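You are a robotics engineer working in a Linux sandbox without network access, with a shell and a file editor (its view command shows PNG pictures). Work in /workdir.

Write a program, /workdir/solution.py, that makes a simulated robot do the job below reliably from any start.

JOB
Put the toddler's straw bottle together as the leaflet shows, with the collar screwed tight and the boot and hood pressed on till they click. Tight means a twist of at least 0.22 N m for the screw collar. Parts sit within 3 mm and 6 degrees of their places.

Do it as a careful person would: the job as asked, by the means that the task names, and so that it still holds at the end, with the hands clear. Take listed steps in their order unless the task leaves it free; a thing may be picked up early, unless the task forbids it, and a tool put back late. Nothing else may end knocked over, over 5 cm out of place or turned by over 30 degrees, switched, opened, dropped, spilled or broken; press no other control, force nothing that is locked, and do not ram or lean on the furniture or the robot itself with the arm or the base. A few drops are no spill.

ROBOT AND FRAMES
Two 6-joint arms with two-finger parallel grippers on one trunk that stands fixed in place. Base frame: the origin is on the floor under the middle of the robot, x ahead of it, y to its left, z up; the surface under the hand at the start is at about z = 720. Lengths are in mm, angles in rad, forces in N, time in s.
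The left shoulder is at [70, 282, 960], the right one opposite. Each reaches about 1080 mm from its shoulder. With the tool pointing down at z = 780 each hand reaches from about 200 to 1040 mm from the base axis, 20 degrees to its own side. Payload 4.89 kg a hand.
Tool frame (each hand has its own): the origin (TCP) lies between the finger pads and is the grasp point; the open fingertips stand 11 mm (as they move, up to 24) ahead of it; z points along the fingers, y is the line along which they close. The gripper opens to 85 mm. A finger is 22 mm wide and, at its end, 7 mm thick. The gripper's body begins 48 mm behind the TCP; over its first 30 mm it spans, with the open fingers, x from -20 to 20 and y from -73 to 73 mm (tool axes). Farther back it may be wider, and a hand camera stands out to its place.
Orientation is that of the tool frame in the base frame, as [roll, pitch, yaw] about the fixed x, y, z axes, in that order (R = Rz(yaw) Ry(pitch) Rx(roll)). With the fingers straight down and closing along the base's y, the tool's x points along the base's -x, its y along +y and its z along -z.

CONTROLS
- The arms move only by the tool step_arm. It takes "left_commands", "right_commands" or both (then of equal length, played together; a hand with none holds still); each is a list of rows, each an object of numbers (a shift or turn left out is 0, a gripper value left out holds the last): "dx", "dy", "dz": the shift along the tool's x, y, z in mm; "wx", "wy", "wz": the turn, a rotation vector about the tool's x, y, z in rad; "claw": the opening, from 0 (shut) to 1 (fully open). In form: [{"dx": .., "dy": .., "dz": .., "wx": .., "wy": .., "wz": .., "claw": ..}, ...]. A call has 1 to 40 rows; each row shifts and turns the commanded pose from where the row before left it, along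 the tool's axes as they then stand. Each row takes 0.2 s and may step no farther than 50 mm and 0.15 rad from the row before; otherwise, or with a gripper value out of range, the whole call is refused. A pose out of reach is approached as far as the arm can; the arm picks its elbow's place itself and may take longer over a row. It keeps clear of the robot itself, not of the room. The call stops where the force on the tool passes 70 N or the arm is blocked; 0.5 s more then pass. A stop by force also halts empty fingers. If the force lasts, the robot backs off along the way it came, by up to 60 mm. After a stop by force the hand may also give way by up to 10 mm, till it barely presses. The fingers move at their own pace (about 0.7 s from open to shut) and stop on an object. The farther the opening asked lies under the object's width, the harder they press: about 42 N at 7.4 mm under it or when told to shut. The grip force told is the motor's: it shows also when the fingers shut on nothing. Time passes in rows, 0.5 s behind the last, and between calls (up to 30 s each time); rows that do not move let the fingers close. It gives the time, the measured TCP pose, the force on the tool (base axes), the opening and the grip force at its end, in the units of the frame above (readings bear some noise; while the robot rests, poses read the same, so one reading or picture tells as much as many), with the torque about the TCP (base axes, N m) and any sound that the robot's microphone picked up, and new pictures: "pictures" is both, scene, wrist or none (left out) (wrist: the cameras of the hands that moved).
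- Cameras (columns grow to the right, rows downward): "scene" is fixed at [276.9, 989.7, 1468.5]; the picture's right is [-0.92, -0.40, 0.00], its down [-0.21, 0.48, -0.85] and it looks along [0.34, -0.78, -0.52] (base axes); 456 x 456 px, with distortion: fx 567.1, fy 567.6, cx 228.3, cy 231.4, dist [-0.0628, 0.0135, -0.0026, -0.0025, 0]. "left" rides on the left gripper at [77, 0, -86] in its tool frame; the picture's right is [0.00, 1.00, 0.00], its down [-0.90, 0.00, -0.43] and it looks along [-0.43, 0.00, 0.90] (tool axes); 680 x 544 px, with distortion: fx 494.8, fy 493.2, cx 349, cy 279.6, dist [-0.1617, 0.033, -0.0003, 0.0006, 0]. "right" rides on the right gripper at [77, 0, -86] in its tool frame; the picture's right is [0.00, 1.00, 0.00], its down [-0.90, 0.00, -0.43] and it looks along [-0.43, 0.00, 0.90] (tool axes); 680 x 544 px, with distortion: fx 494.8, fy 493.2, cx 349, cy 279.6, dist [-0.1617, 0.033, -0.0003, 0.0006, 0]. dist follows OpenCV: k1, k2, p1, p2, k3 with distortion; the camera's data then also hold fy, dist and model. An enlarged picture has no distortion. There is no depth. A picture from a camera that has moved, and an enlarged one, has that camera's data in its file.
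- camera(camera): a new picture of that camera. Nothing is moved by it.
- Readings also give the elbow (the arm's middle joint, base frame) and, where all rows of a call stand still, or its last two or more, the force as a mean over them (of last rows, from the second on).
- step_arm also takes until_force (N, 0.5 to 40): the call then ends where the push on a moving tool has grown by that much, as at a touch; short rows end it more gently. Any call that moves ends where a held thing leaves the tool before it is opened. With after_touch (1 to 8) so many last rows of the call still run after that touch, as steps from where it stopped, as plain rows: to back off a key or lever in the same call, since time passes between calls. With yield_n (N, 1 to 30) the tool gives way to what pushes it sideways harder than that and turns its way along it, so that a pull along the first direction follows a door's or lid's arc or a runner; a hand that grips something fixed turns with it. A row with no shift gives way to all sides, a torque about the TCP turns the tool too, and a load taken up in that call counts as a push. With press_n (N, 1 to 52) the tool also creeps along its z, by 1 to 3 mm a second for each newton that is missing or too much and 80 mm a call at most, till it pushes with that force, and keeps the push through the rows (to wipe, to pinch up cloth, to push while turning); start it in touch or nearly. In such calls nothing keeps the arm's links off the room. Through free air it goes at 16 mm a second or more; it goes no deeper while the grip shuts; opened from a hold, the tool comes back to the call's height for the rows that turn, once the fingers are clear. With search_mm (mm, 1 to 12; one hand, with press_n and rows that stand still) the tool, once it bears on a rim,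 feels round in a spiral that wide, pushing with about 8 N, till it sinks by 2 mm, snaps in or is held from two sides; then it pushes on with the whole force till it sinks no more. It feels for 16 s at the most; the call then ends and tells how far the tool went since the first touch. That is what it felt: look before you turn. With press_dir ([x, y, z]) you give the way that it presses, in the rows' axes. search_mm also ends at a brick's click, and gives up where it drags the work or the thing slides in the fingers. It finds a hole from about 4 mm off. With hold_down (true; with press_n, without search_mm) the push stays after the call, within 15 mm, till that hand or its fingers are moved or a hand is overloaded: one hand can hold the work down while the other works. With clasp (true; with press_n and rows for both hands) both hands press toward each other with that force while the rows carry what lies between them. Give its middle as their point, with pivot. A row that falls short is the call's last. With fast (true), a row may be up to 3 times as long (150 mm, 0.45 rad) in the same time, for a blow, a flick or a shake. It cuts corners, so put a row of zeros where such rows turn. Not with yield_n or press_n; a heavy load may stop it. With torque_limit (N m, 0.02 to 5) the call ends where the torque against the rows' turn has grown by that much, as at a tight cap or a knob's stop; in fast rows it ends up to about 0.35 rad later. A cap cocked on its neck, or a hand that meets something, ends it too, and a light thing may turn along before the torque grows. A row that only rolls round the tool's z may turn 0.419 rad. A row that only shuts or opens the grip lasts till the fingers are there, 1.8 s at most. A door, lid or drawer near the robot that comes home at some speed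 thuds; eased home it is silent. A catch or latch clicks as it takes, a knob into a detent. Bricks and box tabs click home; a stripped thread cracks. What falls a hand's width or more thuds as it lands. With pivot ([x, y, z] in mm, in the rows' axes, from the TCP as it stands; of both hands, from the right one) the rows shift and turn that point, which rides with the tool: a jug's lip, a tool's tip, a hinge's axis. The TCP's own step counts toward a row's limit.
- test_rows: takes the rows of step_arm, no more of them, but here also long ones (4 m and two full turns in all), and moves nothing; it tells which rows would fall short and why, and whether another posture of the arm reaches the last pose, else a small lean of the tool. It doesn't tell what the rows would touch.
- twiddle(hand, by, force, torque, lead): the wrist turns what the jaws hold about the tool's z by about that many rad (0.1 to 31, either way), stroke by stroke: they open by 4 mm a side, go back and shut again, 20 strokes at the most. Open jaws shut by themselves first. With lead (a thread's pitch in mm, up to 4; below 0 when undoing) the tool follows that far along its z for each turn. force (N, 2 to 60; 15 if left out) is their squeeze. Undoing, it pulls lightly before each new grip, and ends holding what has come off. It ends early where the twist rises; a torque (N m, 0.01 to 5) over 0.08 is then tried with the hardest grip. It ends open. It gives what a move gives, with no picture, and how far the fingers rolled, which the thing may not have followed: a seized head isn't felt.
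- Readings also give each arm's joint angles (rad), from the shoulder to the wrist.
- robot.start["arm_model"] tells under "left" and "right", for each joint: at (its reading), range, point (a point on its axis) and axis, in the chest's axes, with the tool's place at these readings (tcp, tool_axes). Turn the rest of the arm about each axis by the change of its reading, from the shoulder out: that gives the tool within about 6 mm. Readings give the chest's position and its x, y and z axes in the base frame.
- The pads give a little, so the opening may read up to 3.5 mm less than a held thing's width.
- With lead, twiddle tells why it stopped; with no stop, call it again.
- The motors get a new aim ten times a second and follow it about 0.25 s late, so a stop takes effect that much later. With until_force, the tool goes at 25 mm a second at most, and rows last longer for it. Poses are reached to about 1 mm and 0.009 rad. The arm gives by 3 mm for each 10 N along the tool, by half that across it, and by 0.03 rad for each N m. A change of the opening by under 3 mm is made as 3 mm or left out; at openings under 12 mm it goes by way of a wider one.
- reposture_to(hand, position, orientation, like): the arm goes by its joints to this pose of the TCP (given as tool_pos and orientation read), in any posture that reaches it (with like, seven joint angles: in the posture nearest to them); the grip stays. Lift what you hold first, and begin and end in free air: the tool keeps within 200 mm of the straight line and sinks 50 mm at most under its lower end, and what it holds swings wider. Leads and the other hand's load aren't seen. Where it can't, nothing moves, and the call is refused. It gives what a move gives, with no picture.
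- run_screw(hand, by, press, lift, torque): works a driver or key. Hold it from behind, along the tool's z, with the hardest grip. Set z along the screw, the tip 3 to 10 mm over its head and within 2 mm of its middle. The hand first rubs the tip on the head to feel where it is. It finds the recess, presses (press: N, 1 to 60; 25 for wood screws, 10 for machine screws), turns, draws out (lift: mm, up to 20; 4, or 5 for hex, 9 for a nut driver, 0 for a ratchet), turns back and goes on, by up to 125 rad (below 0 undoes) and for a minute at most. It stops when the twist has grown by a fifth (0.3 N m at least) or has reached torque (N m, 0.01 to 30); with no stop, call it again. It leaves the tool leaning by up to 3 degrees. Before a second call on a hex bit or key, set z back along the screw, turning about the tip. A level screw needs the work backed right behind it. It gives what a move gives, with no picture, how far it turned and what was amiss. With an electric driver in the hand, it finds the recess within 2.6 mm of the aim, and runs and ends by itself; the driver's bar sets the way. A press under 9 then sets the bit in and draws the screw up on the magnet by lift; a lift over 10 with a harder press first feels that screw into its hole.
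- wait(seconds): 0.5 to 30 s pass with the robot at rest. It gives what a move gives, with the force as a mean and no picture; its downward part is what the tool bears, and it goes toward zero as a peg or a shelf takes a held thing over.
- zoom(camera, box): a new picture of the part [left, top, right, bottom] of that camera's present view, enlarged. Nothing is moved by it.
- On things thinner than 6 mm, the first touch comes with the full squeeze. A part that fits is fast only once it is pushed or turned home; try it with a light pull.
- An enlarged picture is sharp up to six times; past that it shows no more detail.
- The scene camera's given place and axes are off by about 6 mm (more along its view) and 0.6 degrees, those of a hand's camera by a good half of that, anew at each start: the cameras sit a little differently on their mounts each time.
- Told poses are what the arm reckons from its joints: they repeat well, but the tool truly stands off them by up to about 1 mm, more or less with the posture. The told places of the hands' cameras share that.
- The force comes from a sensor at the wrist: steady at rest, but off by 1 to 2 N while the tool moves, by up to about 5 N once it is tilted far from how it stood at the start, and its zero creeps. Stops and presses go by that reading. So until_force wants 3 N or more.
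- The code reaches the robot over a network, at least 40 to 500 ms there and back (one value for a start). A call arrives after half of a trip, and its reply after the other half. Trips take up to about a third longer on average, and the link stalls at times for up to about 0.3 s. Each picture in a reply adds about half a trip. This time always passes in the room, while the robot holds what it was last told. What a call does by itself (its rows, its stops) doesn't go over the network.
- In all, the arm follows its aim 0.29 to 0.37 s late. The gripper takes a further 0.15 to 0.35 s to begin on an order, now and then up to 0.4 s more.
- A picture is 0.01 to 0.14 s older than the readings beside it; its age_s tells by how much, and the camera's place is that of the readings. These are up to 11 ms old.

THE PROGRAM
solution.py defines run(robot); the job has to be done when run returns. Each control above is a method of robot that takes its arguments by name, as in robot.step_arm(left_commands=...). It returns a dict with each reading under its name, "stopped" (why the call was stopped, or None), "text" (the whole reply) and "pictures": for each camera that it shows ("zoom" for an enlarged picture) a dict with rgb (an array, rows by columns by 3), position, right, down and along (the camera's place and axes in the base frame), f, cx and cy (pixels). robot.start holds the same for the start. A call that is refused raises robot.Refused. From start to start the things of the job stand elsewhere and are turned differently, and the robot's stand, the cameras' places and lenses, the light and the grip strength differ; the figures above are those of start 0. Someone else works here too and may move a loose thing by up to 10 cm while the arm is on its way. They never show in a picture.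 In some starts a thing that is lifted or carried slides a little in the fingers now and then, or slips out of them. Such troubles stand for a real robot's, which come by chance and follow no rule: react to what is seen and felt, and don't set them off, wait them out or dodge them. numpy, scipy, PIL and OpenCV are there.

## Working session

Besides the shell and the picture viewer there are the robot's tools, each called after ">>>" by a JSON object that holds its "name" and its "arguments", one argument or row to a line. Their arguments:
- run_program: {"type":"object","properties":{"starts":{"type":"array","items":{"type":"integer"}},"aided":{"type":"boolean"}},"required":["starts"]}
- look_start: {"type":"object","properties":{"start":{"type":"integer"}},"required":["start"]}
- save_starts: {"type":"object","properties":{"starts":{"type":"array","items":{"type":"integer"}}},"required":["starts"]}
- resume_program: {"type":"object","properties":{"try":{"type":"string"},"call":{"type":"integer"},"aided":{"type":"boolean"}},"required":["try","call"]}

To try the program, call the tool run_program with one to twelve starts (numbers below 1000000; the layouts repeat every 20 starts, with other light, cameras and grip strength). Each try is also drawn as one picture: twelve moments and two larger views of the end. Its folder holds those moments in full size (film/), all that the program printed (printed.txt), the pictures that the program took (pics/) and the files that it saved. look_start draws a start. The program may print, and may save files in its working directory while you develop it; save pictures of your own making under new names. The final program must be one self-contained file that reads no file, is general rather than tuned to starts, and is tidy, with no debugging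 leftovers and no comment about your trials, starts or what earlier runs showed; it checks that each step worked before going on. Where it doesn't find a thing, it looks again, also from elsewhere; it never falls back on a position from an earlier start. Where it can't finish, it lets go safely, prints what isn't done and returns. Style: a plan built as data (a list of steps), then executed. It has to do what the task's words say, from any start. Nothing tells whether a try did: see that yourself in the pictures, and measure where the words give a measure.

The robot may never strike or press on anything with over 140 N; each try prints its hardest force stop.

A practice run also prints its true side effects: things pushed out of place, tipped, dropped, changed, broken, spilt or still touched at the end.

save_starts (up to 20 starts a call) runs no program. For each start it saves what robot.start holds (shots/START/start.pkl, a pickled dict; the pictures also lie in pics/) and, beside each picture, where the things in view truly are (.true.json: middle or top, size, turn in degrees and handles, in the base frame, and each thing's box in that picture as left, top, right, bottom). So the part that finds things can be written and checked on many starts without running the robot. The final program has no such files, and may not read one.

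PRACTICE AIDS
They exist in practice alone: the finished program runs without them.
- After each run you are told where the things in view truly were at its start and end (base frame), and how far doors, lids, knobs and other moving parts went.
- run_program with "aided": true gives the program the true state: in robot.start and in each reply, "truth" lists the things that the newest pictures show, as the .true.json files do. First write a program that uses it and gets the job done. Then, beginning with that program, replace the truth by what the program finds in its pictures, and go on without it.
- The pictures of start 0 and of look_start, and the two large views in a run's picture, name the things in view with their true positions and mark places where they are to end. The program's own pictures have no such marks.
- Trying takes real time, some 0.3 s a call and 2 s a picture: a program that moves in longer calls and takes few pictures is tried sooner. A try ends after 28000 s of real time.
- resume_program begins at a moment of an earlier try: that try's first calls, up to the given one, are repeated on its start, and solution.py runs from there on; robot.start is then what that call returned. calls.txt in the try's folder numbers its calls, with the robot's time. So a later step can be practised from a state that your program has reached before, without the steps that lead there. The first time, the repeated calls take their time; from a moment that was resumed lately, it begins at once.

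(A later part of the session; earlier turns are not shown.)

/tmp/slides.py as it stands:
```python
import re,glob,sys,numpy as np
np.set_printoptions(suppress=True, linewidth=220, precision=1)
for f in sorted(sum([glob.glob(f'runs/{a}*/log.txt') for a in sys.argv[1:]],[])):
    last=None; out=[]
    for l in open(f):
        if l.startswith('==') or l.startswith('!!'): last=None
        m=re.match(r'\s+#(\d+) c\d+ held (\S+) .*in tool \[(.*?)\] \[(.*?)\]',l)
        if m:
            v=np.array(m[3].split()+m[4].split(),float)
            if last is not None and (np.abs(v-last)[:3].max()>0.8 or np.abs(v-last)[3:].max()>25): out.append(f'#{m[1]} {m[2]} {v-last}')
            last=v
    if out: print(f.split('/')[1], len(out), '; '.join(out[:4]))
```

>>> {"name": "run_program", "arguments": {
  "starts": [41,40,104,108,118,119,106,107,111,113,114,116]
}}

```text
start 41: the program ran to its end; ended at 643 s after 393 calls; force stops 0; side effects: none; picture: runs/047_start41/film.png
truly, at the start (base frame, mm): bottle boot middle [679.0, 22.0, 733.0], turned -142.0 degrees; handle ring middle [829.0, 206.0, 760.0], turned -85.0 degrees; neck ring middle [708.0, 161.0, 734.0], turned 5.0 degrees; straw disc middle [668.0, -155.0, 736.0], turned 3.0 degrees; valve straw middle [833.0, -237.0, 795.0], turned 3.0 degrees; drinking spout middle [673.0, -244.0, 745.0], turned 3.0 degrees; toddler bottle middle [700.0, 256.0, 789.0], turned -85.0 degrees; screw collar middle [748.0, -151.0, 740.0], turned 3.0 degrees; spout hood middle [830.0, -152.0, 745.0], turned 3.0 degrees; lid parts tray middle [750.0, -196.0, 742.0], turned -87.0 degrees; straw bottle tray middle [764.0, 211.0, 756.0], turned -85.0 degrees
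truly, at the end (base frame, mm): bottle boot middle [681.0, 21.0, 733.0], turned -142.0 degrees; handle ring middle [680.0, 21.0, 803.0], turned -79.0 degrees; neck ring middle [680.0, 21.0, 837.0], turned 5.0 degrees; straw disc middle [680.0, 21.0, 855.0], turned 2.0 degrees; toddler bottle middle [681.0, 21.0, 790.0], turned -79.0 degrees; screw collar middle [681.0, 21.0, 855.0], turned -3.0 degrees; spout hood middle [681.0, 21.0, 886.0], turned 7.0 degrees
c390 The bottle is put together.

start 40: the program ran to its end; ended at 596 s after 391 calls; force stops 0; side effects: none; picture: runs/047_start40/film.png
truly, at the start (base frame, mm): bottle boot middle [654.0, 79.0, 733.0], turned 163.0 degrees; handle ring middle [830.0, 258.0, 760.0], turned -85.0 degrees; neck ring middle [708.0, 212.0, 734.0], turned 5.0 degrees; straw disc middle [660.0, -79.0, 736.0], turned -4.0 degrees; valve straw middle [814.0, -179.0, 795.0], turned -4.0 degrees; drinking spout middle [654.0, -169.0, 745.0], turned -4.0 degrees; toddler bottle middle [700.0, 307.0, 789.0], turned -85.0 degrees; screw collar middle [740.0, -84.0, 740.0], turned -4.0 degrees; spout hood middle [821.0, -95.0, 745.0], turned -4.0 degrees; lid parts tray middle [737.0, -129.0, 742.0], turned -94.0 degrees; straw bottle tray middle [764.0, 262.0, 756.0], turned -85.0 degrees; straw bottle leaflet middle [1010.0, 50.0, 853.0], turned -90.0 degrees
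truly, at the end (base frame, mm): bottle boot middle [654.0, 82.0, 733.0], turned 163.0 degrees; handle ring middle [654.0, 81.0, 803.0], turned -83.0 degrees; neck ring middle [655.0, 82.0, 837.0], turned 6.0 degrees; straw disc middle [654.0, 82.0, 856.0], turned -5.0 degrees; toddler bottle middle [654.0, 82.0, 790.0], turned -85.0 degrees; screw collar middle [654.0, 82.0, 855.0], turned -12.0 degrees; spout hood middle [654.0, 82.0, 887.0], turned -3.0 degrees
c388 The bottle is put together.

start 104: the program ran to its end; ended at 637 s after 407 calls; force stops 0; side effects: none; picture: runs/047_start104/film.png
truly, at the start (base frame, mm): bottle boot middle [613.0, 139.0, 733.0], turned -169.0 degrees; handle ring middle [765.0, 297.0, 760.0], turned -92.0 degrees; neck ring middle [639.0, 266.0, 734.0], turned -2.0 degrees; straw disc middle [615.0, -68.0, 736.0], turned 0.0 degrees; valve straw middle [775.0, -159.0, 795.0], turned 0.0 degrees; drinking spout middle [615.0, -158.0, 745.0], turned 0.0 degrees; toddler bottle middle [642.0, 361.0, 789.0], turned -92.0 degrees; screw collar middle [695.0, -68.0, 740.0], turned 0.0 degrees; spout hood middle [777.0, -74.0, 745.0], turned 0.0 degrees; straw bottle tray middle [700.0, 309.0, 756.0], turned -92.0 degrees; lid parts tray middle [695.0, -113.0, 742.0], turned -90.0 degrees
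truly, at the end (base frame, mm): bottle boot middle [613.0, 140.0, 733.0], turned -168.0 degrees; handle ring middle [614.0, 140.0, 803.0], turned -92.0 degrees; neck ring middle [614.0, 140.0, 837.0], turned -1.0 degrees; straw disc middle [614.0, 139.0, 856.0], turned -3.0 degrees; toddler bottle middle [613.0, 140.0, 790.0], turned -92.0 degrees; screw collar middle [613.0, 140.0, 855.0], turned -7.0 degrees; spout hood middle [613.0, 140.0, 887.0], turned -2.0 degrees; straw bottle tray middle [700.0, 309.0, 756.0], turned -92.0 degrees
c360 Trouble with the step 'put the hood on': the fingers did not shut on the hood.
c404 The bottle is put together.

start 108: the program ran to its end; ended at 655 s after 393 calls; force stops 0; side effects: none; picture: runs/047_start108/film.png
truly, at the start (base frame, mm): bottle boot middle [740.0, -37.0, 733.0], turned 74.0 degrees; handle ring middle [800.0, 179.0, 760.0], turned -85.0 degrees; neck ring middle [679.0, 134.0, 734.0], turned 5.0 degrees; straw disc middle [644.0, -153.0, 736.0], turned 0.0 degrees; valve straw middle [803.0, -245.0, 795.0], turned 0.0 degrees; drinking spout middle [644.0, -243.0, 745.0], turned 0.0 degrees; toddler bottle middle [671.0, 228.0, 789.0], turned -85.0 degrees; screw collar middle [724.0, -154.0, 740.0], turned 0.0 degrees; spout hood middle [806.0, -160.0, 745.0], turned 0.0 degrees; straw bottle tray middle [735.0, 183.0, 756.0], turned -85.0 degrees; lid parts tray middle [724.0, -199.0, 742.0], turned -90.0 degrees
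truly, at the end (base frame, mm): bottle boot middle [739.0, -37.0, 733.0], turned 74.0 degrees; handle ring middle [738.0, -37.0, 803.0], turned -89.0 degrees; neck ring middle [739.0, -37.0, 837.0], turned 4.0 degrees; toddler bottle middle [739.0, -37.0, 790.0], turned -85.0 degrees; screw collar middle [739.0, -37.0, 855.0], turned -7.0 degrees; spout hood middle [739.0, -37.0, 887.0], turned 0.0 degrees
c390 The bottle is put together.

start 118: the program ran to its end; ended at 646 s after 395 calls; force stops 0; side effects: none; picture: runs/047_start118/film.png
truly, at the start (base frame, mm): bottle boot middle [649.0, 68.0, 733.0], turned -148.0 degrees; handle ring middle [813.0, 237.0, 760.0], turned -88.0 degrees; neck ring middle [689.0, 197.0, 734.0], turned 2.0 degrees; straw disc middle [654.0, -94.0, 736.0], turned 0.0 degrees; valve straw middle [815.0, -182.0, 795.0], turned 0.0 degrees; drinking spout middle [655.0, -184.0, 745.0], turned 0.0 degrees; toddler bottle middle [686.0, 292.0, 789.0], turned -88.0 degrees; screw collar middle [734.0, -93.0, 740.0], turned 0.0 degrees; spout hood middle [816.0, -97.0, 745.0], turned 0.0 degrees; straw bottle tray middle [748.0, 245.0, 756.0], turned -88.0 degrees; lid parts tray middle [735.0, -138.0, 742.0], turned -90.0 degrees
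truly, at the end (base frame, mm): bottle boot middle [650.0, 68.0, 733.0], turned -148.0 degrees; handle ring middle [650.0, 68.0, 803.0], turned -88.0 degrees; neck ring middle [650.0, 67.0, 837.0], turned 3.0 degrees; straw disc middle [651.0, 68.0, 856.0], turned -2.0 degrees; toddler bottle middle [650.0, 68.0, 790.0], turned -88.0 degrees; screw collar middle [650.0, 68.0, 855.0], turned -6.0 degrees; spout hood middle [650.0, 68.0, 887.0], turned 0.0 degrees
c392 The bottle is put together.

start 119: the program ran to its end; ended at 591 s after 399 calls; force stops 0; side effects: none; picture: runs/047_start119/film.png
truly, at the start (base frame, mm): bottle boot middle [607.0, 87.0, 733.0], turned 34.0 degrees; handle ring middle [770.0, 279.0, 760.0], turned -83.0 degrees; neck ring middle [651.0, 228.0, 734.0], turned 7.0 degrees; straw disc middle [612.0, -63.0, 736.0], turned 3.0 degrees; valve straw middle [777.0, -145.0, 795.0], turned 3.0 degrees; drinking spout middle [617.0, -153.0, 745.0], turned 3.0 degrees; toddler bottle middle [638.0, 323.0, 789.0], turned -83.0 degrees; screw collar middle [692.0, -59.0, 740.0], turned 3.0 degrees; spout hood middle [774.0, -60.0, 745.0], turned 3.0 degrees; lid parts tray middle [694.0, -104.0, 742.0], turned -87.0 degrees; straw bottle tray middle [704.0, 281.0, 756.0], turned -83.0 degrees
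truly, at the end (base frame, mm): bottle boot middle [609.0, 89.0, 733.0], turned 33.0 degrees; handle ring middle [608.0, 89.0, 803.0], turned -81.0 degrees; neck ring middle [609.0, 89.0, 837.0], turned 7.0 degrees; straw disc middle [608.0, 89.0, 855.0], turned 3.0 degrees; toddler bottle middle [609.0, 89.0, 790.0], turned -83.0 degrees; screw collar middle [609.0, 89.0, 855.0], turned -4.0 degrees; spout hood middle [609.0, 89.0, 886.0], turned 3.0 degrees
c396 The bottle is put together.

start 106: the program ran to its end; ended at 679 s after 407 calls; force stops 0; side effects: none; picture: runs/047_start106/film.png
truly, at the start (base frame, mm): bottle boot middle [644.0, 69.0, 733.0], turned 115.0 degrees; handle ring middle [802.0, 257.0, 760.0], turned -86.0 degrees; neck ring middle [680.0, 213.0, 734.0], turned 4.0 degrees; straw disc middle [665.0, -96.0, 736.0], turned 0.0 degrees; valve straw middle [825.0, -187.0, 795.0], turned 0.0 degrees; drinking spout middle [665.0, -186.0, 745.0], turned 0.0 degrees; toddler bottle middle [672.0, 307.0, 789.0], turned -86.0 degrees; screw collar middle [745.0, -96.0, 740.0], turned 0.0 degrees; spout hood middle [827.0, -102.0, 745.0], turned 0.0 degrees; lid parts tray middle [745.0, -141.0, 742.0], turned -90.0 degrees; straw bottle tray middle [736.0, 262.0, 756.0], turned -86.0 degrees; straw bottle leaflet middle [992.0, 35.0, 853.0], turned -92.0 degrees
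truly, at the end (base frame, mm): bottle boot middle [645.0, 69.0, 733.0], turned 114.0 degrees; handle ring middle [646.0, 69.0, 803.0], turned -84.0 degrees; neck ring middle [646.0, 69.0, 837.0], turned 5.0 degrees; straw disc middle [646.0, 69.0, 855.0], turned -3.0 degrees; toddler bottle middle [645.0, 69.0, 790.0], turned -86.0 degrees; screw collar middle [645.0, 69.0, 855.0], turned -6.0 degrees; spout hood middle [645.0, 69.0, 886.0], turned 0.0 degrees
c182 Trouble with the step 'put the disc in': the fingers did not shut on the disc.
c404 The bottle is put together.

start 107: the program ran to its end; ended at 617 s after 424 calls; force stops 0; side effects: none; picture: runs/047_start107/film.png
truly, at the start (base frame, mm): bottle boot middle [730.0, 126.0, 733.0], turned -113.0 degrees; handle ring middle [840.0, 312.0, 760.0], turned -79.0 degrees; neck ring middle [724.0, 254.0, 734.0], turned 11.0 degrees; straw disc middle [691.0, -45.0, 736.0], turned -2.0 degrees; valve straw middle [848.0, -140.0, 795.0], turned -2.0 degrees; drinking spout middle [688.0, -135.0, 745.0], turned -2.0 degrees; toddler bottle middle [706.0, 347.0, 789.0], turned -79.0 degrees; screw collar middle [771.0, -48.0, 740.0], turned -2.0 degrees; spout hood middle [853.0, -55.0, 745.0], turned -2.0 degrees; straw bottle tray middle [774.0, 310.0, 756.0], turned -79.0 degrees; lid parts tray middle [770.0, -93.0, 742.0], turned -92.0 degrees
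truly, at the end (base frame, mm): bottle boot middle [703.0, 107.0, 733.0], turned -131.0 degrees; handle ring middle [703.0, 107.0, 803.0], turned -93.0 degrees; neck ring middle [703.0, 108.0, 837.0], turned 19.0 degrees; straw disc middle [704.0, 107.0, 855.0], turned 0.0 degrees; drinking spout middle [704.0, 107.0, 879.0], turned 25.0 degrees; toddler bottle middle [703.0, 108.0, 790.0], turned -97.0 degrees; screw collar middle [703.0, 108.0, 855.0], turned -7.0 degrees; spout hood middle [703.0, 108.0, 886.0], turned -2.0 degrees
c251 Trouble with the step 'put the spout on': the fingers did not shut on the spout.
c421 The bottle is put together.

start 111: the program ran to its end; ended at 602 s after 404 calls; force stops 0; side effects: none; picture: runs/047_start111/film.png
truly, at the start (base frame, mm): bottle boot middle [643.0, -21.0, 733.0], turned 45.0 degrees; handle ring middle [822.0, 181.0, 760.0], turned -85.0 degrees; neck ring middle [701.0, 134.0, 734.0], turned 5.0 degrees; straw disc middle [669.0, -146.0, 736.0], turned 0.0 degrees; valve straw middle [828.0, -236.0, 795.0], turned 0.0 degrees; drinking spout middle [668.0, -236.0, 745.0], turned 0.0 degrees; toddler bottle middle [692.0, 229.0, 789.0], turned -85.0 degrees; screw collar middle [749.0, -146.0, 740.0], turned 0.0 degrees; spout hood middle [831.0, -151.0, 745.0], turned 0.0 degrees; lid parts tray middle [749.0, -191.0, 742.0], turned -90.0 degrees; straw bottle tray middle [756.0, 185.0, 756.0], turned -85.0 degrees
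truly, at the end (base frame, mm): bottle boot middle [644.0, -20.0, 733.0], turned 45.0 degrees; handle ring middle [644.0, -19.0, 803.0], turned -84.0 degrees; neck ring middle [644.0, -19.0, 837.0], turned 4.0 degrees; straw disc middle [643.0, -20.0, 856.0], turned 0.0 degrees; toddler bottle middle [644.0, -20.0, 790.0], turned -84.0 degrees; screw collar middle [644.0, -20.0, 855.0], turned -6.0 degrees; spout hood middle [644.0, -20.0, 887.0], turned 0.0 degrees
c176 Trouble with the step 'put the neck ring on': the ring hung on the neck.
c401 The bottle is put together.

start 113: the program ran to its end; ended at 600 s after 389 calls; force stops 0; side effects: none; picture: runs/047_start113/film.png
truly, at the start (base frame, mm): bottle boot middle [704.0, -21.0, 733.0], turned 38.0 degrees; handle ring middle [813.0, 208.0, 760.0], turned -82.0 degrees; neck ring middle [694.0, 157.0, 734.0], turned 8.0 degrees; straw disc middle [657.0, -168.0, 736.0], turned 3.0 degrees; valve straw middle [822.0, -249.0, 795.0], turned 3.0 degrees; drinking spout middle [663.0, -258.0, 745.0], turned 3.0 degrees; toddler bottle middle [681.0, 251.0, 789.0], turned -82.0 degrees; screw collar middle [737.0, -164.0, 740.0], turned 3.0 degrees; spout hood middle [819.0, -164.0, 745.0], turned 3.0 degrees; lid parts tray middle [740.0, -208.0, 742.0], turned -87.0 degrees; straw bottle tray middle [747.0, 209.0, 756.0], turned -82.0 degrees; straw bottle leaflet middle [998.0, 107.0, 853.0], turned -90.0 degrees
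truly, at the end (base frame, mm): bottle boot middle [705.0, -23.0, 733.0], turned 39.0 degrees; handle ring middle [704.0, -23.0, 803.0], turned -80.0 degrees; neck ring middle [704.0, -23.0, 837.0], turned 16.0 degrees; toddler bottle middle [705.0, -23.0, 790.0], turned -81.0 degrees; screw collar middle [705.0, -23.0, 855.0], turned -3.0 degrees; spout hood middle [705.0, -23.0, 887.0], turned 3.0 degrees
c386 The bottle is put together.

start 114: the program ran to its end; ended at 606 s after 390 calls; force stops 0; side effects: none; picture: runs/047_start114/film.png
truly, at the start (base frame, mm): bottle boot middle [658.0, -21.0, 733.0], turned -171.0 degrees; handle ring middle [809.0, 208.0, 760.0], turned -89.0 degrees; neck ring middle [685.0, 171.0, 734.0], turned 1.0 degrees; straw disc middle [669.0, -141.0, 736.0], turned -6.0 degrees; valve straw middle [820.0, -247.0, 795.0], turned -6.0 degrees; drinking spout middle [661.0, -231.0, 745.0], turned -6.0 degrees; toddler bottle middle [683.0, 265.0, 789.0], turned -89.0 degrees; screw collar middle [749.0, -149.0, 740.0], turned -6.0 degrees; spout hood middle [830.0, -162.0, 745.0], turned -6.0 degrees; lid parts tray middle [745.0, -194.0, 742.0], turned -96.0 degrees; straw bottle tray middle [744.0, 217.0, 756.0], turned -89.0 degrees
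truly, at the end (base frame, mm): bottle boot middle [659.0, -20.0, 733.0], turned -171.0 degrees; handle ring middle [659.0, -19.0, 803.0], turned -90.0 degrees; neck ring middle [659.0, -19.0, 837.0], turned 3.0 degrees; straw disc middle [659.0, -19.0, 855.0], turned -8.0 degrees; toddler bottle middle [659.0, -20.0, 790.0], turned -88.0 degrees; screw collar middle [659.0, -20.0, 855.0], turned -11.0 degrees; spout hood middle [659.0, -20.0, 886.0], turned -6.0 degrees
c387 The bottle is put together.

start 116: the program ran to its end; ended at 680 s after 395 calls; force stops 0; side effects: none; picture: runs/047_start116/film.png
truly, at the start (base frame, mm): bottle boot middle [654.0, 14.0, 733.0], turned 162.0 degrees; handle ring middle [816.0, 188.0, 760.0], turned -85.0 degrees; neck ring middle [694.0, 142.0, 734.0], turned 5.0 degrees; straw disc middle [665.0, -160.0, 736.0], turned 8.0 degrees; valve straw middle [836.0, -227.0, 795.0], turned 8.0 degrees; drinking spout middle [678.0, -249.0, 745.0], turned 8.0 degrees; toddler bottle middle [686.0, 237.0, 789.0], turned -85.0 degrees; screw collar middle [744.0, -149.0, 740.0], turned 8.0 degrees; spout hood middle [826.0, -142.0, 745.0], turned 8.0 degrees; straw bottle tray middle [750.0, 192.0, 756.0], turned -85.0 degrees; lid parts tray middle [751.0, -193.0, 742.0], turned -82.0 degrees; straw bottle leaflet middle [1004.0, 37.0, 853.0], turned -91.0 degrees
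truly, at the end (base frame, mm): bottle boot middle [655.0, 16.0, 733.0], turned 162.0 degrees; handle ring middle [655.0, 17.0, 803.0], turned -88.0 degrees; neck ring middle [655.0, 17.0, 837.0], turned 6.0 degrees; toddler bottle middle [655.0, 16.0, 790.0], turned -85.0 degrees; screw collar middle [655.0, 16.0, 855.0], turned 3.0 degrees; spout hood middle [655.0, 16.0, 886.0], turned 8.0 degrees
c392 The bottle is put together.
```

```bash
cd /workdir; for r in runs/047_*; do echo -n "$r snaps $(grep -c snap $r/log.txt) twist $(sed -n '/== screw/,/== let the/p' $r/log.txt | grep ' r n3  p' | tail -2 | sed -e 's/.*Mz\([-0-9.]*\).*/\1/' | tr '\n' ' ') "; grep "drop seated" $r/log.txt | sed -e 's/.*seated \([0-9.]*\).*askew \([0-9.]*\).*/\1\/\2/' | tr '\n' ' '; tail -1 $r/log.txt; done; sed -n '/== put the neck/,/Trouble/p' runs/047_start111/log.txt | tail -28 | sed -e 's/ o\[[^]]*\]//' | cut -c1-150; for s in 104 106 107; do grep -B4 -A12 "!! Trouble" runs/047_start$s/log.txt | grep "#\|!!\|w0\." | cut -c1-130; done; python /tmp/slides.py 047
```

```text
runs/047_start104 snaps 2 twist 0.41 0.49  0.97/0.93 cpu 33.295622571
runs/047_start106 snaps 2 twist 0.36 0.43  0.98/0.96 cpu 32.178279431
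runs/047_start107 snaps 2 twist 0.39 0.42  0.98/0.92 cpu 32.088530896
runs/047_start108 snaps 2 twist 0.42 0.47  0.96/0.96 cpu 32.373916583
runs/047_start111 snaps 2 twist 0.39 0.42  0.89/0.98 0.96/0.93 cpu 35.180070889
runs/047_start113 snaps 2 twist 0.46 0.45  0.94/0.94 cpu 32.093689042
runs/047_start114 snaps 2 twist 0.4 0.43  0.94/0.96 cpu 32.373014802
runs/047_start116 snaps 2 twist 0.39 0.43  0.95/0.95 cpu 31.860469349000002
runs/047_start118 snaps 2 twist 0.37 0.45  0.96/0.95 cpu 32.516694092
runs/047_start119 snaps 2 twist 0.4 0.46  0.92/0.95 cpu 32.087300122
runs/047_start40 snaps 2 twist 0.47 0.46  0.96/0.93 cpu 31.614342639999997
runs/047_start41 snaps 2 twist 0.41 0.46  0.96/0.94 cpu 31.871727238
  c150 t203.7 l n4  p[723.1, 134.5, 928.9] F[-0.1, 0.2, -0.2] Mz-0.02 w6.9  
  c151 t205.7 l n6  p[664.0, -45.6, 929.1] F[0.1, 0.0, 0.4] Mz-0.01 w6.9  
  c152 t206.6 l n1  p[665.7, -47.1, 928.1] F[-0.1, 0.1, 0.4] Mz-0.02 w6.9  
  #25 c153 held ring [643.87 -46.97 905.65] ax [13.97 -4.38] in tool [  0.06 -21.77  22.58] [-4.9  14.89] foot 1.00 sup 0.99 fill 0.99
  #26 c154 meas bottle [643.68 -20.69 720.61] dtop [ 0.5  -0.05  0.17] ax [-0.39 -3.55] sup 0.91 fill 0.53
  c155 t208.2 l n1  p[665.6, -21.2, 927.7] F[-0.2, 0.2, 0.2] Mz-0.01 w6.9  
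  c156 t210.6 l n4 {'until_force': 4} p[665.6, -21.5, 888.3] F[-0.5, 0.1, -0.1] Mz-0.01 w6.9  
  #27 c157 held ring [643.99 -21.68 865.57] ax [ 1.45 -0.77] in tool [  0.06 -21.76  22.59] [-5.03 14.25] foot 1.00 sup 1.00 fill 0.99
  #28 c158 meas bottle [643.34 -21.32 720.68] dtop [-0.31 -0.2   0.08] ax [-0.2  -0.36] sup 0.93 fill 0.59
  c159 t212.1 l n2 {'until_force': 4} p[665.6, -21.5, 880.8] F[-0.1, 0.1, -0.2] Mz-0.01 w6.9  
  c160 t213.5 l n4 {'until_force': 3.5} p[665.7, -21.4, 878.8] F[0.3, -0.2, 1.1] Mz0.0 w6.9 stopped in row 4 (left hand): the force on the tool change
  c161 t214.4 l n1  p[664.3, -21.1, 880.1] F[0.3, -0.1, -0.1] Mz-0.01 w6.9  
  c162 t215.8 l n1  p[664.3, -21.1, 880.1] F[0.1, -0.2, 0.0] Mz-0.01 w14.0  
  c163 t217.3 l n4  p[664.4, -20.9, 924.4] F[-0.1, -0.1, 0.1] Mz-0.02 w14.0  
  c164 t219.1 l n1  p[664.4, -20.9, 924.5] F[-0.1, 0.0, 0.1] Mz-0.01 w61.6  
  c165 t220.0 l n1  p[664.4, -20.9, 929.5] F[0.0, 0.1, 0.0] Mz-0.01 w61.6  
  c166 t221.2 l n2  p[643.2, -41.0, 930.4] F[0.4, 0.1, 0.5] Mz-0.01 w61.6  
  c167 t222.2 l n1  p[643.4, -40.7, 924.3] F[0.7, -0.2, 0.0] Mz0.01 w61.6  
  #29 drop seated 0.89 [643.69 -20.65 835.73] askew 0.98 [644.05 -20.46 840.91] [-0.14 -0.12  0.98]
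  c169 t226.9 l n1  p[643.3, -41.1, 929.5] F[0.7, -0.6, -0.2] Mz0.01 w61.6  
  c170 t228.8 l n6  p[640.2, -22.9, 930.3] F[0.4, -0.2, 0.0] Mz0.0 w61.6  
  c171 t230.0 l n2  p[640.6, -23.0, 890.7] F[0.1, 0.0, 0.2] Mz0.01 w61.6  
  c172 t232.1 l n6 {'until_force': 4} p[642.9, -21.3, 856.2] F[0.0, -0.3, 0.2] Mz0.0 w61.6  
  c173 t233.4 l n1  p[642.2, -22.0, 858.5] F[-1.9, -2.0, 4.6] Mz0.0 w48.0  
  c174 t234.6 l n2  p[645.3, -19.4, 861.2] F[-1.2, 1.6, 5.3] Mz0.02 w48.0  
  c175 t236.8 l n1  p[645.3, -19.4, 862.1] F[-0.6, 0.3, 0.2] Mz0.0 w60.3  
  c176 t238.3 l n4  p[645.0, -19.6, 903.4] F[-0.4, 0.4, 0.1] Mz-0.01 w60.3  
!! Trouble with the step 'put the neck ring on': the ring hung on the neck.
!! Trouble with the step 'put the hood on': the fingers did not shut on the hood.
  #64 c364 meas hood [779.1  -81.99 723.39] dtop [ 2.15 -7.94 -0.27] ax [-6.56 -4.67] sup 0.40 fill 0.00
  #65 c368 meas hood [684.92 -94.17 722.99] dtop [ 0.26  0.41 -0.99] ax [-2.96  1.25] sup 1.00 fill 0.98
  #66 c371 meas hood [685.47 -94.14 723.64] dtop [0.57 0.03 0.65] ax [-2.49  1.07] sup 1.00 fill 0.88
!! Trouble with the step 'put the disc in': the fingers did not shut on the disc.
  #32 c186 meas disc [ 657.62 -100.36  723.79] dtop [-7.11 -4.84 -0.57] ax [ 0.16 -1.2 ] sup 0.05 fill 1.00
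  #33 c190 meas disc [ 705.33 -137.    723.17] dtop [ 0.62  0.36 -0.83] ax [2.1  0.27] sup 0.97 fill 1.00
  #34 c193 meas disc [ 704.71 -136.94  724.19] dtop [-0.63  0.07  1.02] ax [1.73 0.25] sup 0.98 fill 1.00
!! Trouble with the step 'put the spout on': the fingers did not shut on the spout.
  #46 c255 meas spout [ 676.17 -124.5   723.81] dtop [-12.98  10.51  -0.32] ax [ 0.26 -0.78] sup 0.04 fill 0.00
  #47 c259 meas spout [ 761.27 -132.23  722.87] dtop [ 0.68  0.19 -1.12] ax [2.07 1.31] sup 0.95 fill 0.99
  #48 c262 meas spout [ 760.71 -131.72  724.22] dtop [-0.57  0.46  1.36] ax [1.86 0.36] sup 0.97 fill 0.99
047_start41 1 #11 bottle [  2.9   0.1   1.9 -25.3  -0.7]
```

View /workdir/runs/047_start107/film.png

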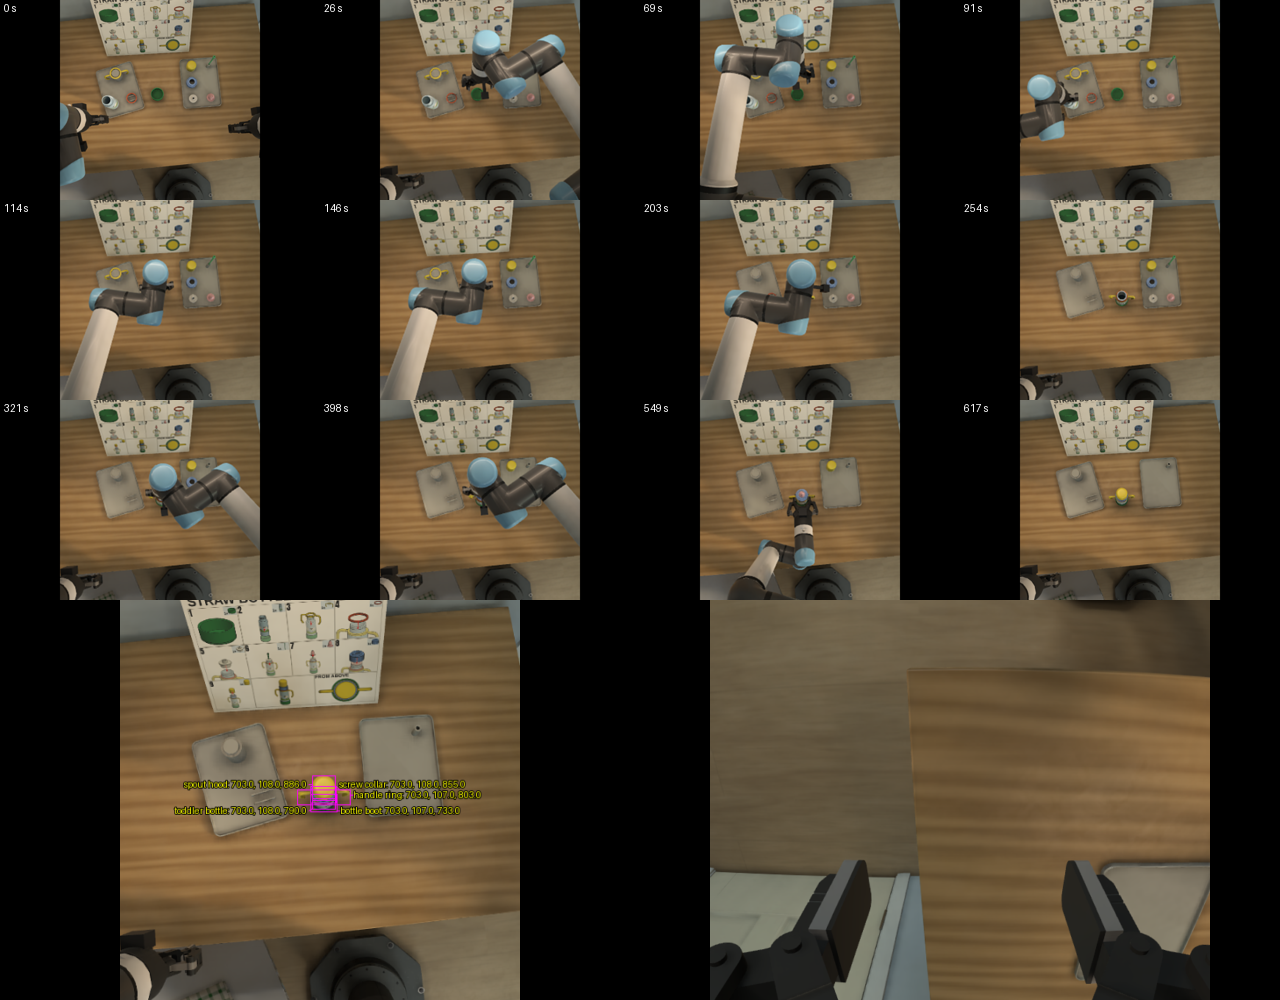

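```bash
cd /workdir; ls; wc -l src/*.py solution.py; cat build.sh
```

```text
build.sh
dev
lg.sh
mkresume.py
mont.py
pics
runs
shots
solution.py
src
start0
    85 src/a_geometry.py
   146 src/b_parts.py
   243 src/c_pictures.py
   244 src/d_hands.py
   501 src/e_job.py
    48 src/f_plan.py
  1345 solution.py
  2612 total
#!/bin/bash
cd /workdir
cat src/[a-f]_*.py > solution.py
for x in "$@"; do cat dev/$x.py >> solution.py; done
python -m pyflakes solution.py 2>/dev/null | head; python -c "import ast;ast.parse(open('solution.py').read())"
```

```bash
cd /workdir; cat src/a_geometry.py src/b_parts.py
```

```text
"""Puts the toddler's straw bottle together as its leaflet shows.

Every part is a body of revolution. The hand cameras find a part by its colour and measure it by laying its known
section on the edges in a picture. Lengths are in mm, angles in rad, forces in N and torques in N m.
"""

import math
from dataclasses import dataclass
from functools import lru_cache

import cv2
import numpy as np
from scipy.optimize import least_squares
from scipy.spatial.transform import Rotation

# ---------------------------------------------------------------- geometry

UP = np.array([0.0, 0.0, 1.0])


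def turn(vector):
    return Rotation.from_rotvec(vector).as_matrix()


def turn_vector(matrix):
    return Rotation.from_matrix(matrix).as_rotvec()


def unit(v):
    return v / np.linalg.norm(v, axis=-1, keepdims=True)


def align(a, b):
    """The shortest rotation that takes the direction a to b."""
    cross = np.cross(a, b)
    size = np.linalg.norm(cross)
    if size < 1e-9:
        return np.eye(3) if a @ b > 0 else turn(math.pi * unit(np.cross(a, [0.6, 0.8, 0.1])))
    return turn(cross / size * math.atan2(size, a @ b))


def fingers_down(yaw=0.0, lean=0.0):
    """Tool axes with the fingers down, leaned away from the camera's side and turned about the vertical."""
    return turn([0, 0, yaw]) @ turn([0, -lean, 0]) @ np.diag([-1.0, 1.0, -1.0])


class Pose:
    """Where a turned part is: the middle of its foot and the direction of its axis."""

    def __init__(self, foot, axis=UP):
        self.foot, self.axis = np.array(foot, float), unit(np.array(axis, float))
        self.frame = align(UP, self.axis)

    def at(self, height):
        return self.foot + height * self.axis

    def world(self, P):
        return P @ self.frame.T + self.foot

    def local(self, P):
        return (P - self.foot) @ self.frame

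    def moved(self, step, pivot=0.0):
        axis = turn(self.frame @ [step[3], step[4], 0]) @ self.axis
        return Pose(self.at(pivot) + step[:3] - pivot * axis, axis)

    def raised(self, height):
        return Pose(self.at(height), self.axis)

    def righted(self, height):
        """The upright pose that agrees with this one at a height."""
        return Pose(self.at(height) - height * UP)

    def carried(self, origin, axes):
        """This pose, given in a frame, in the frame round that one."""
        return Pose(origin + axes @ self.foot, axes @ self.axis)

    def seen_from(self, origin, axes):
        return Pose((self.foot - origin) @ axes, self.axis @ axes)

    @property
    def tilt(self):
        return math.acos(np.clip(self.axis[2], -1, 1))


# ---------------------------------------------------------------- the parts

# Each colour is a range of log(R / B) and one of log(R B / G^2).
COLOURS = {
    "green": ((-0.6, 0.25), (-3.0, -0.6)),
    "yellow": ((0.8, 4.0), (-4.0, -0.55)),
    "red": ((0.8, 2.2), (0.12, 1.0)),
    "pink": ((0.05, 0.7), (0.1, 0.55)),
    "blue": ((-1.2, -0.12), (-0.12, 0.3)),
    "pale blue": ((-0.7, 0.06), (-0.3, 0.1)),
    "white": ((-0.2, 0.42), (-0.15, 0.1)),
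}


@dataclass(frozen=True)
class Part:
    colour: str
    section: tuple  # (radius, height[, "crease"]), counter-clockwise
    seat: float  # height of its foot over the boot's in the finished bottle
    rests: tuple  # heights over the table at which it may stand while loose
    mark: tuple  # (height, radius) of its most telling patch of colour
    grip: tuple = ()  # (height of the fingertips over its foot, width there, squeeze)
    proud: float = 0.0  # how far it stands over its seat till it is pressed or screwed home
    press: float = 0.0  # the opening at which both fingertips bear on its top
    hang: tuple = (0.0, 0.0)  # (depth, radius) of what hangs below its foot


C = "crease"
PARTS = {
    "boot": Part("green", ((0, 0), (28.2, 0), (31, 2.8), (31, 26, C), (28.8, 26, C), (27.4, 24.6, C), (27.4, 5),
                           (0, 5)), seat=0, rests=(0, 4), mark=(15, 31)),
    "bottle": Part("pale blue", ((0, 0), (24.4, 0), (26.3, 0.8), (27.05, 2.6), (27.05, 102.3), (26.5, 103.5),
                                 (25.3, 104), (20.45, 104), (20.45, 130, C), (17.55, 130, C), (17.55, 3), (0, 3)),
                   seat=5, rests=(4, 0), mark=(105, 27), grip=(106, 41, 10), proud=1.3, press=31),
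    "handles": Part("yellow", ((22.3, 0), (27.5, 0), (27.5, 5.9, C), (21.25, 5.9, C), (21.25, 1)),
                    seat=109, rests=(66,), mark=(3, 33), grip=(-1, 55, 5), hang=(58, 61)),
    "ring": Part("red", ((22, 0), (25.3, 0), (25.5, 0.2), (25.5, 3.8), (25.3, 4), (22, 4), (21.3, 3.3), (21.3, 0.7)),
                 seat=115, rests=(12, 4, 0), mark=(2, 32), grip=(0, 6.5, 6.5)),
    "disc": Part("white", ((4.15, 0), (15, 0), (16.8, 2.9), (16.8, 12), (20.3, 12), (20.3, 14.75, C), (8, 14.75),
                           (8, 23.9), (6.9, 25), (5.4, 25, C), (4.15, 23.75, C)),
                 seat=123, rests=(4, 0), mark=(15, 20), grip=(16, 16, 5)),
    "straw": Part("green", ((0, 0), (3.5, 0), (3.5, 129.8), (6, 129.8), (6, 140.8), (4.9, 142), (2.45, 142, C),
                            (2.45, 141), (0, 141)), seat=18, rests=(4,), mark=(136, 7), grip=(131, 12, 5)),
    "spout": Part("pink", ((9, 0), (20.3, 0), (20.3, 2.85, C), (12, 2.85), (12, 23.3), (5.6, 40.5), (3.95, 42.2),
                           (2, 42.2, C), (2, 30), (9, 22)), seat=138, rests=(4, 0), mark=(12, 20), grip=(6, 24, 5)),
    "collar": Part("blue", ((21, 0), (26.05, 0), (26.05, 24.7), (24.85, 25.9), (19.55, 25.9), (19.55, 30.9, C),
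                            (18.6, 32), (13.2, 32, C), (13.2, 22.6), (21, 22.6)),
                   seat=119, rests=(4, 0), mark=(18, 28), grip=(8, 52, 10), proud=8),
    "hood": Part("yellow", ((20, 0), (23.6, 0), (23.6, 33.6), (23.3, 36), (22.35, 38.3), (20.85, 40.2), (18.9, 41.7),
                            (16.7, 42.6), (14.25, 43), (0, 43), (0, 41), (20, 38)),
                 seat=145, rests=(4, 0), mark=(22, 24), grip=(12, 47, 5), proud=1.2),
    "stand": Part("white", ((0, 0), (8, 0), (8, 42), (0, 42)), seat=0, rests=(4,), mark=(40, 8)),
}


class Shape:
    """Parts on one axis, each at its height. Those shown give edges and faces; all of them hide what lies behind."""

    CELL = 0.1

    def __init__(self, layers, shown):
        sections = {name: np.array([p[:2] for p in PARTS[name].section]) + [0.0, z] for name, z in layers}
        self.layers = layers
        self.shown = {name: sections[name] for name in shown}
        self.radius, self.height = np.vstack(list(sections.values())).max(0)
        self.floor = min(z for _, z in layers) - 2.0
        solid = np.zeros((int((self.height - self.floor) / self.CELL) + 21, int(self.radius / self.CELL) + 21), np.uint8)
        for points in sections.values():
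            cv2.fillPoly(solid, [np.round((points - [0, self.floor]) / self.CELL).astype(np.int32)], 1)
        self.solid = cv2.erode(solid, np.ones((5, 5), np.uint8)) > 0

    def hides(self, P, eye, reach=None):
        """Which points, in the shape's frame, lie behind it."""
        steps = np.r_[0.4:4:0.4, 4:reach or math.hypot(self.height - self.floor, 2 * self.radius):1.0]
        Q = P[:, None] + unit(eye - P)[:, None] * steps[:, None]
        col = (np.hypot(Q[..., 0], Q[..., 1]) / self.CELL).astype(int).clip(0, self.solid.shape[1] - 1)
        row = ((Q[..., 2] - self.floor) / self.CELL).astype(int).clip(0, self.solid.shape[0] - 1)
        return self.solid[row, col].any(1)

    def sides(self):
        """Each side of each shown section: part, corner's index, corner, run, and its normal and the last one's."""
        for name, points in self.shown.items():
            runs = np.roll(points, -1, 0) - points
            normals = unit(runs[:, ::-1] * [1, -1])
            for i in range(len(points)):
                yield PARTS[name], i, points[i], runs[i], normals[i], normals[i - 1]

    def edges(self, eye, spacing=1.2):
        """Points and tangents of the creases and outlines that show from eye, in the shape's frame."""
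        eye_r, eye_angle = math.hypot(eye[0], eye[1]) + 1e-6, math.atan2(eye[1], eye[0])
        points, tangents = [], []
        for part, i, (r, z), run, normal, last_normal in self.sides():
            if r > 0:
                a = np.linspace(0, 2 * math.pi, max(20, int(2 * math.pi * r / spacing)), endpoint=False)
                before, after = (n[0] * (eye_r * np.cos(a - eye_angle) - r) + n[1] * (eye[2] - z) > 0
                                 for n in (last_normal, normal))
                a = a[(before != after) | (before & (len(part.section[i]) > 2))]
                points.append(np.c_[r * np.cos(a), r * np.sin(a), z + 0 * a])
                tangents.append(np.c_[-np.sin(a), np.cos(a), 0 * a])
            length = np.linalg.norm(run)
            if normal[0] > 0.1 and length > 2.5:
                cosine = (r - normal[1] * (eye[2] - z) / normal[0]) / eye_r
                if abs(cosine) < 1:
                    count = max(1, int(length / spacing * math.sqrt(eye_r / np.linalg.norm(eye - [0, 0, z]))))
                    line = [r, z] + run * ((np.arange(count) + 0.5) / count)[:, None]
                    for a in (eye_angle - math.acos(cosine), eye_angle + math.acos(cosine)):
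                        spread = np.array([[math.cos(a), math.sin(a), 0], [0, 0, 1]])
                        points.append(line @ spread)
                        tangents.append(np.tile(run / length @ spread, (count, 1)))
        P, T = np.vstack(points), np.vstack(tangents)
        visible = ~self.hides(P, eye)
        return P[visible], T[visible]

    def faces(self, eye):
        """Points on the outer faces that show from eye, with the area that each stands for and its colour."""
        a = np.linspace(0, 2 * math.pi, 36, endpoint=False)
        out = np.c_[np.cos(a), np.sin(a), 0 * a]
        points, areas, colours = [], [], []
        for part, _, corner, run, normal, _ in self.sides():
            count = math.ceil(np.linalg.norm(run) / 6)
            for r, z in corner + run * ((np.arange(count) + 0.5) / count)[:, None]:
                P = r * out + z * UP
                facing = (unit(eye - P) * (normal[0] * out + normal[1] * UP)).sum(1)
                points.append(P)
                areas.append(facing * r * np.linalg.norm(run) / count * (normal[0] > -0.1))
                colours += [part.colour] * len(P)
        P, area = np.vstack(points), np.concatenate(areas)
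        visible = area > 0
        visible[visible] = ~self.hides(P[visible], eye)
        return P[visible], area[visible], np.array(colours)[visible]


@lru_cache(maxsize=64)
def shape_of(layers, shown=None):
    return Shape(layers, shown or tuple(name for name, _ in layers))


def alone(name):
    return shape_of(((name, 0.0),))


def standing(name):
    """A loose part as it stands on its tray: the straw has its foot in a stand."""
    return shape_of((("stand", 0.0), (name, 0.0)), (name,)) if name == "straw" else alone(name)
```

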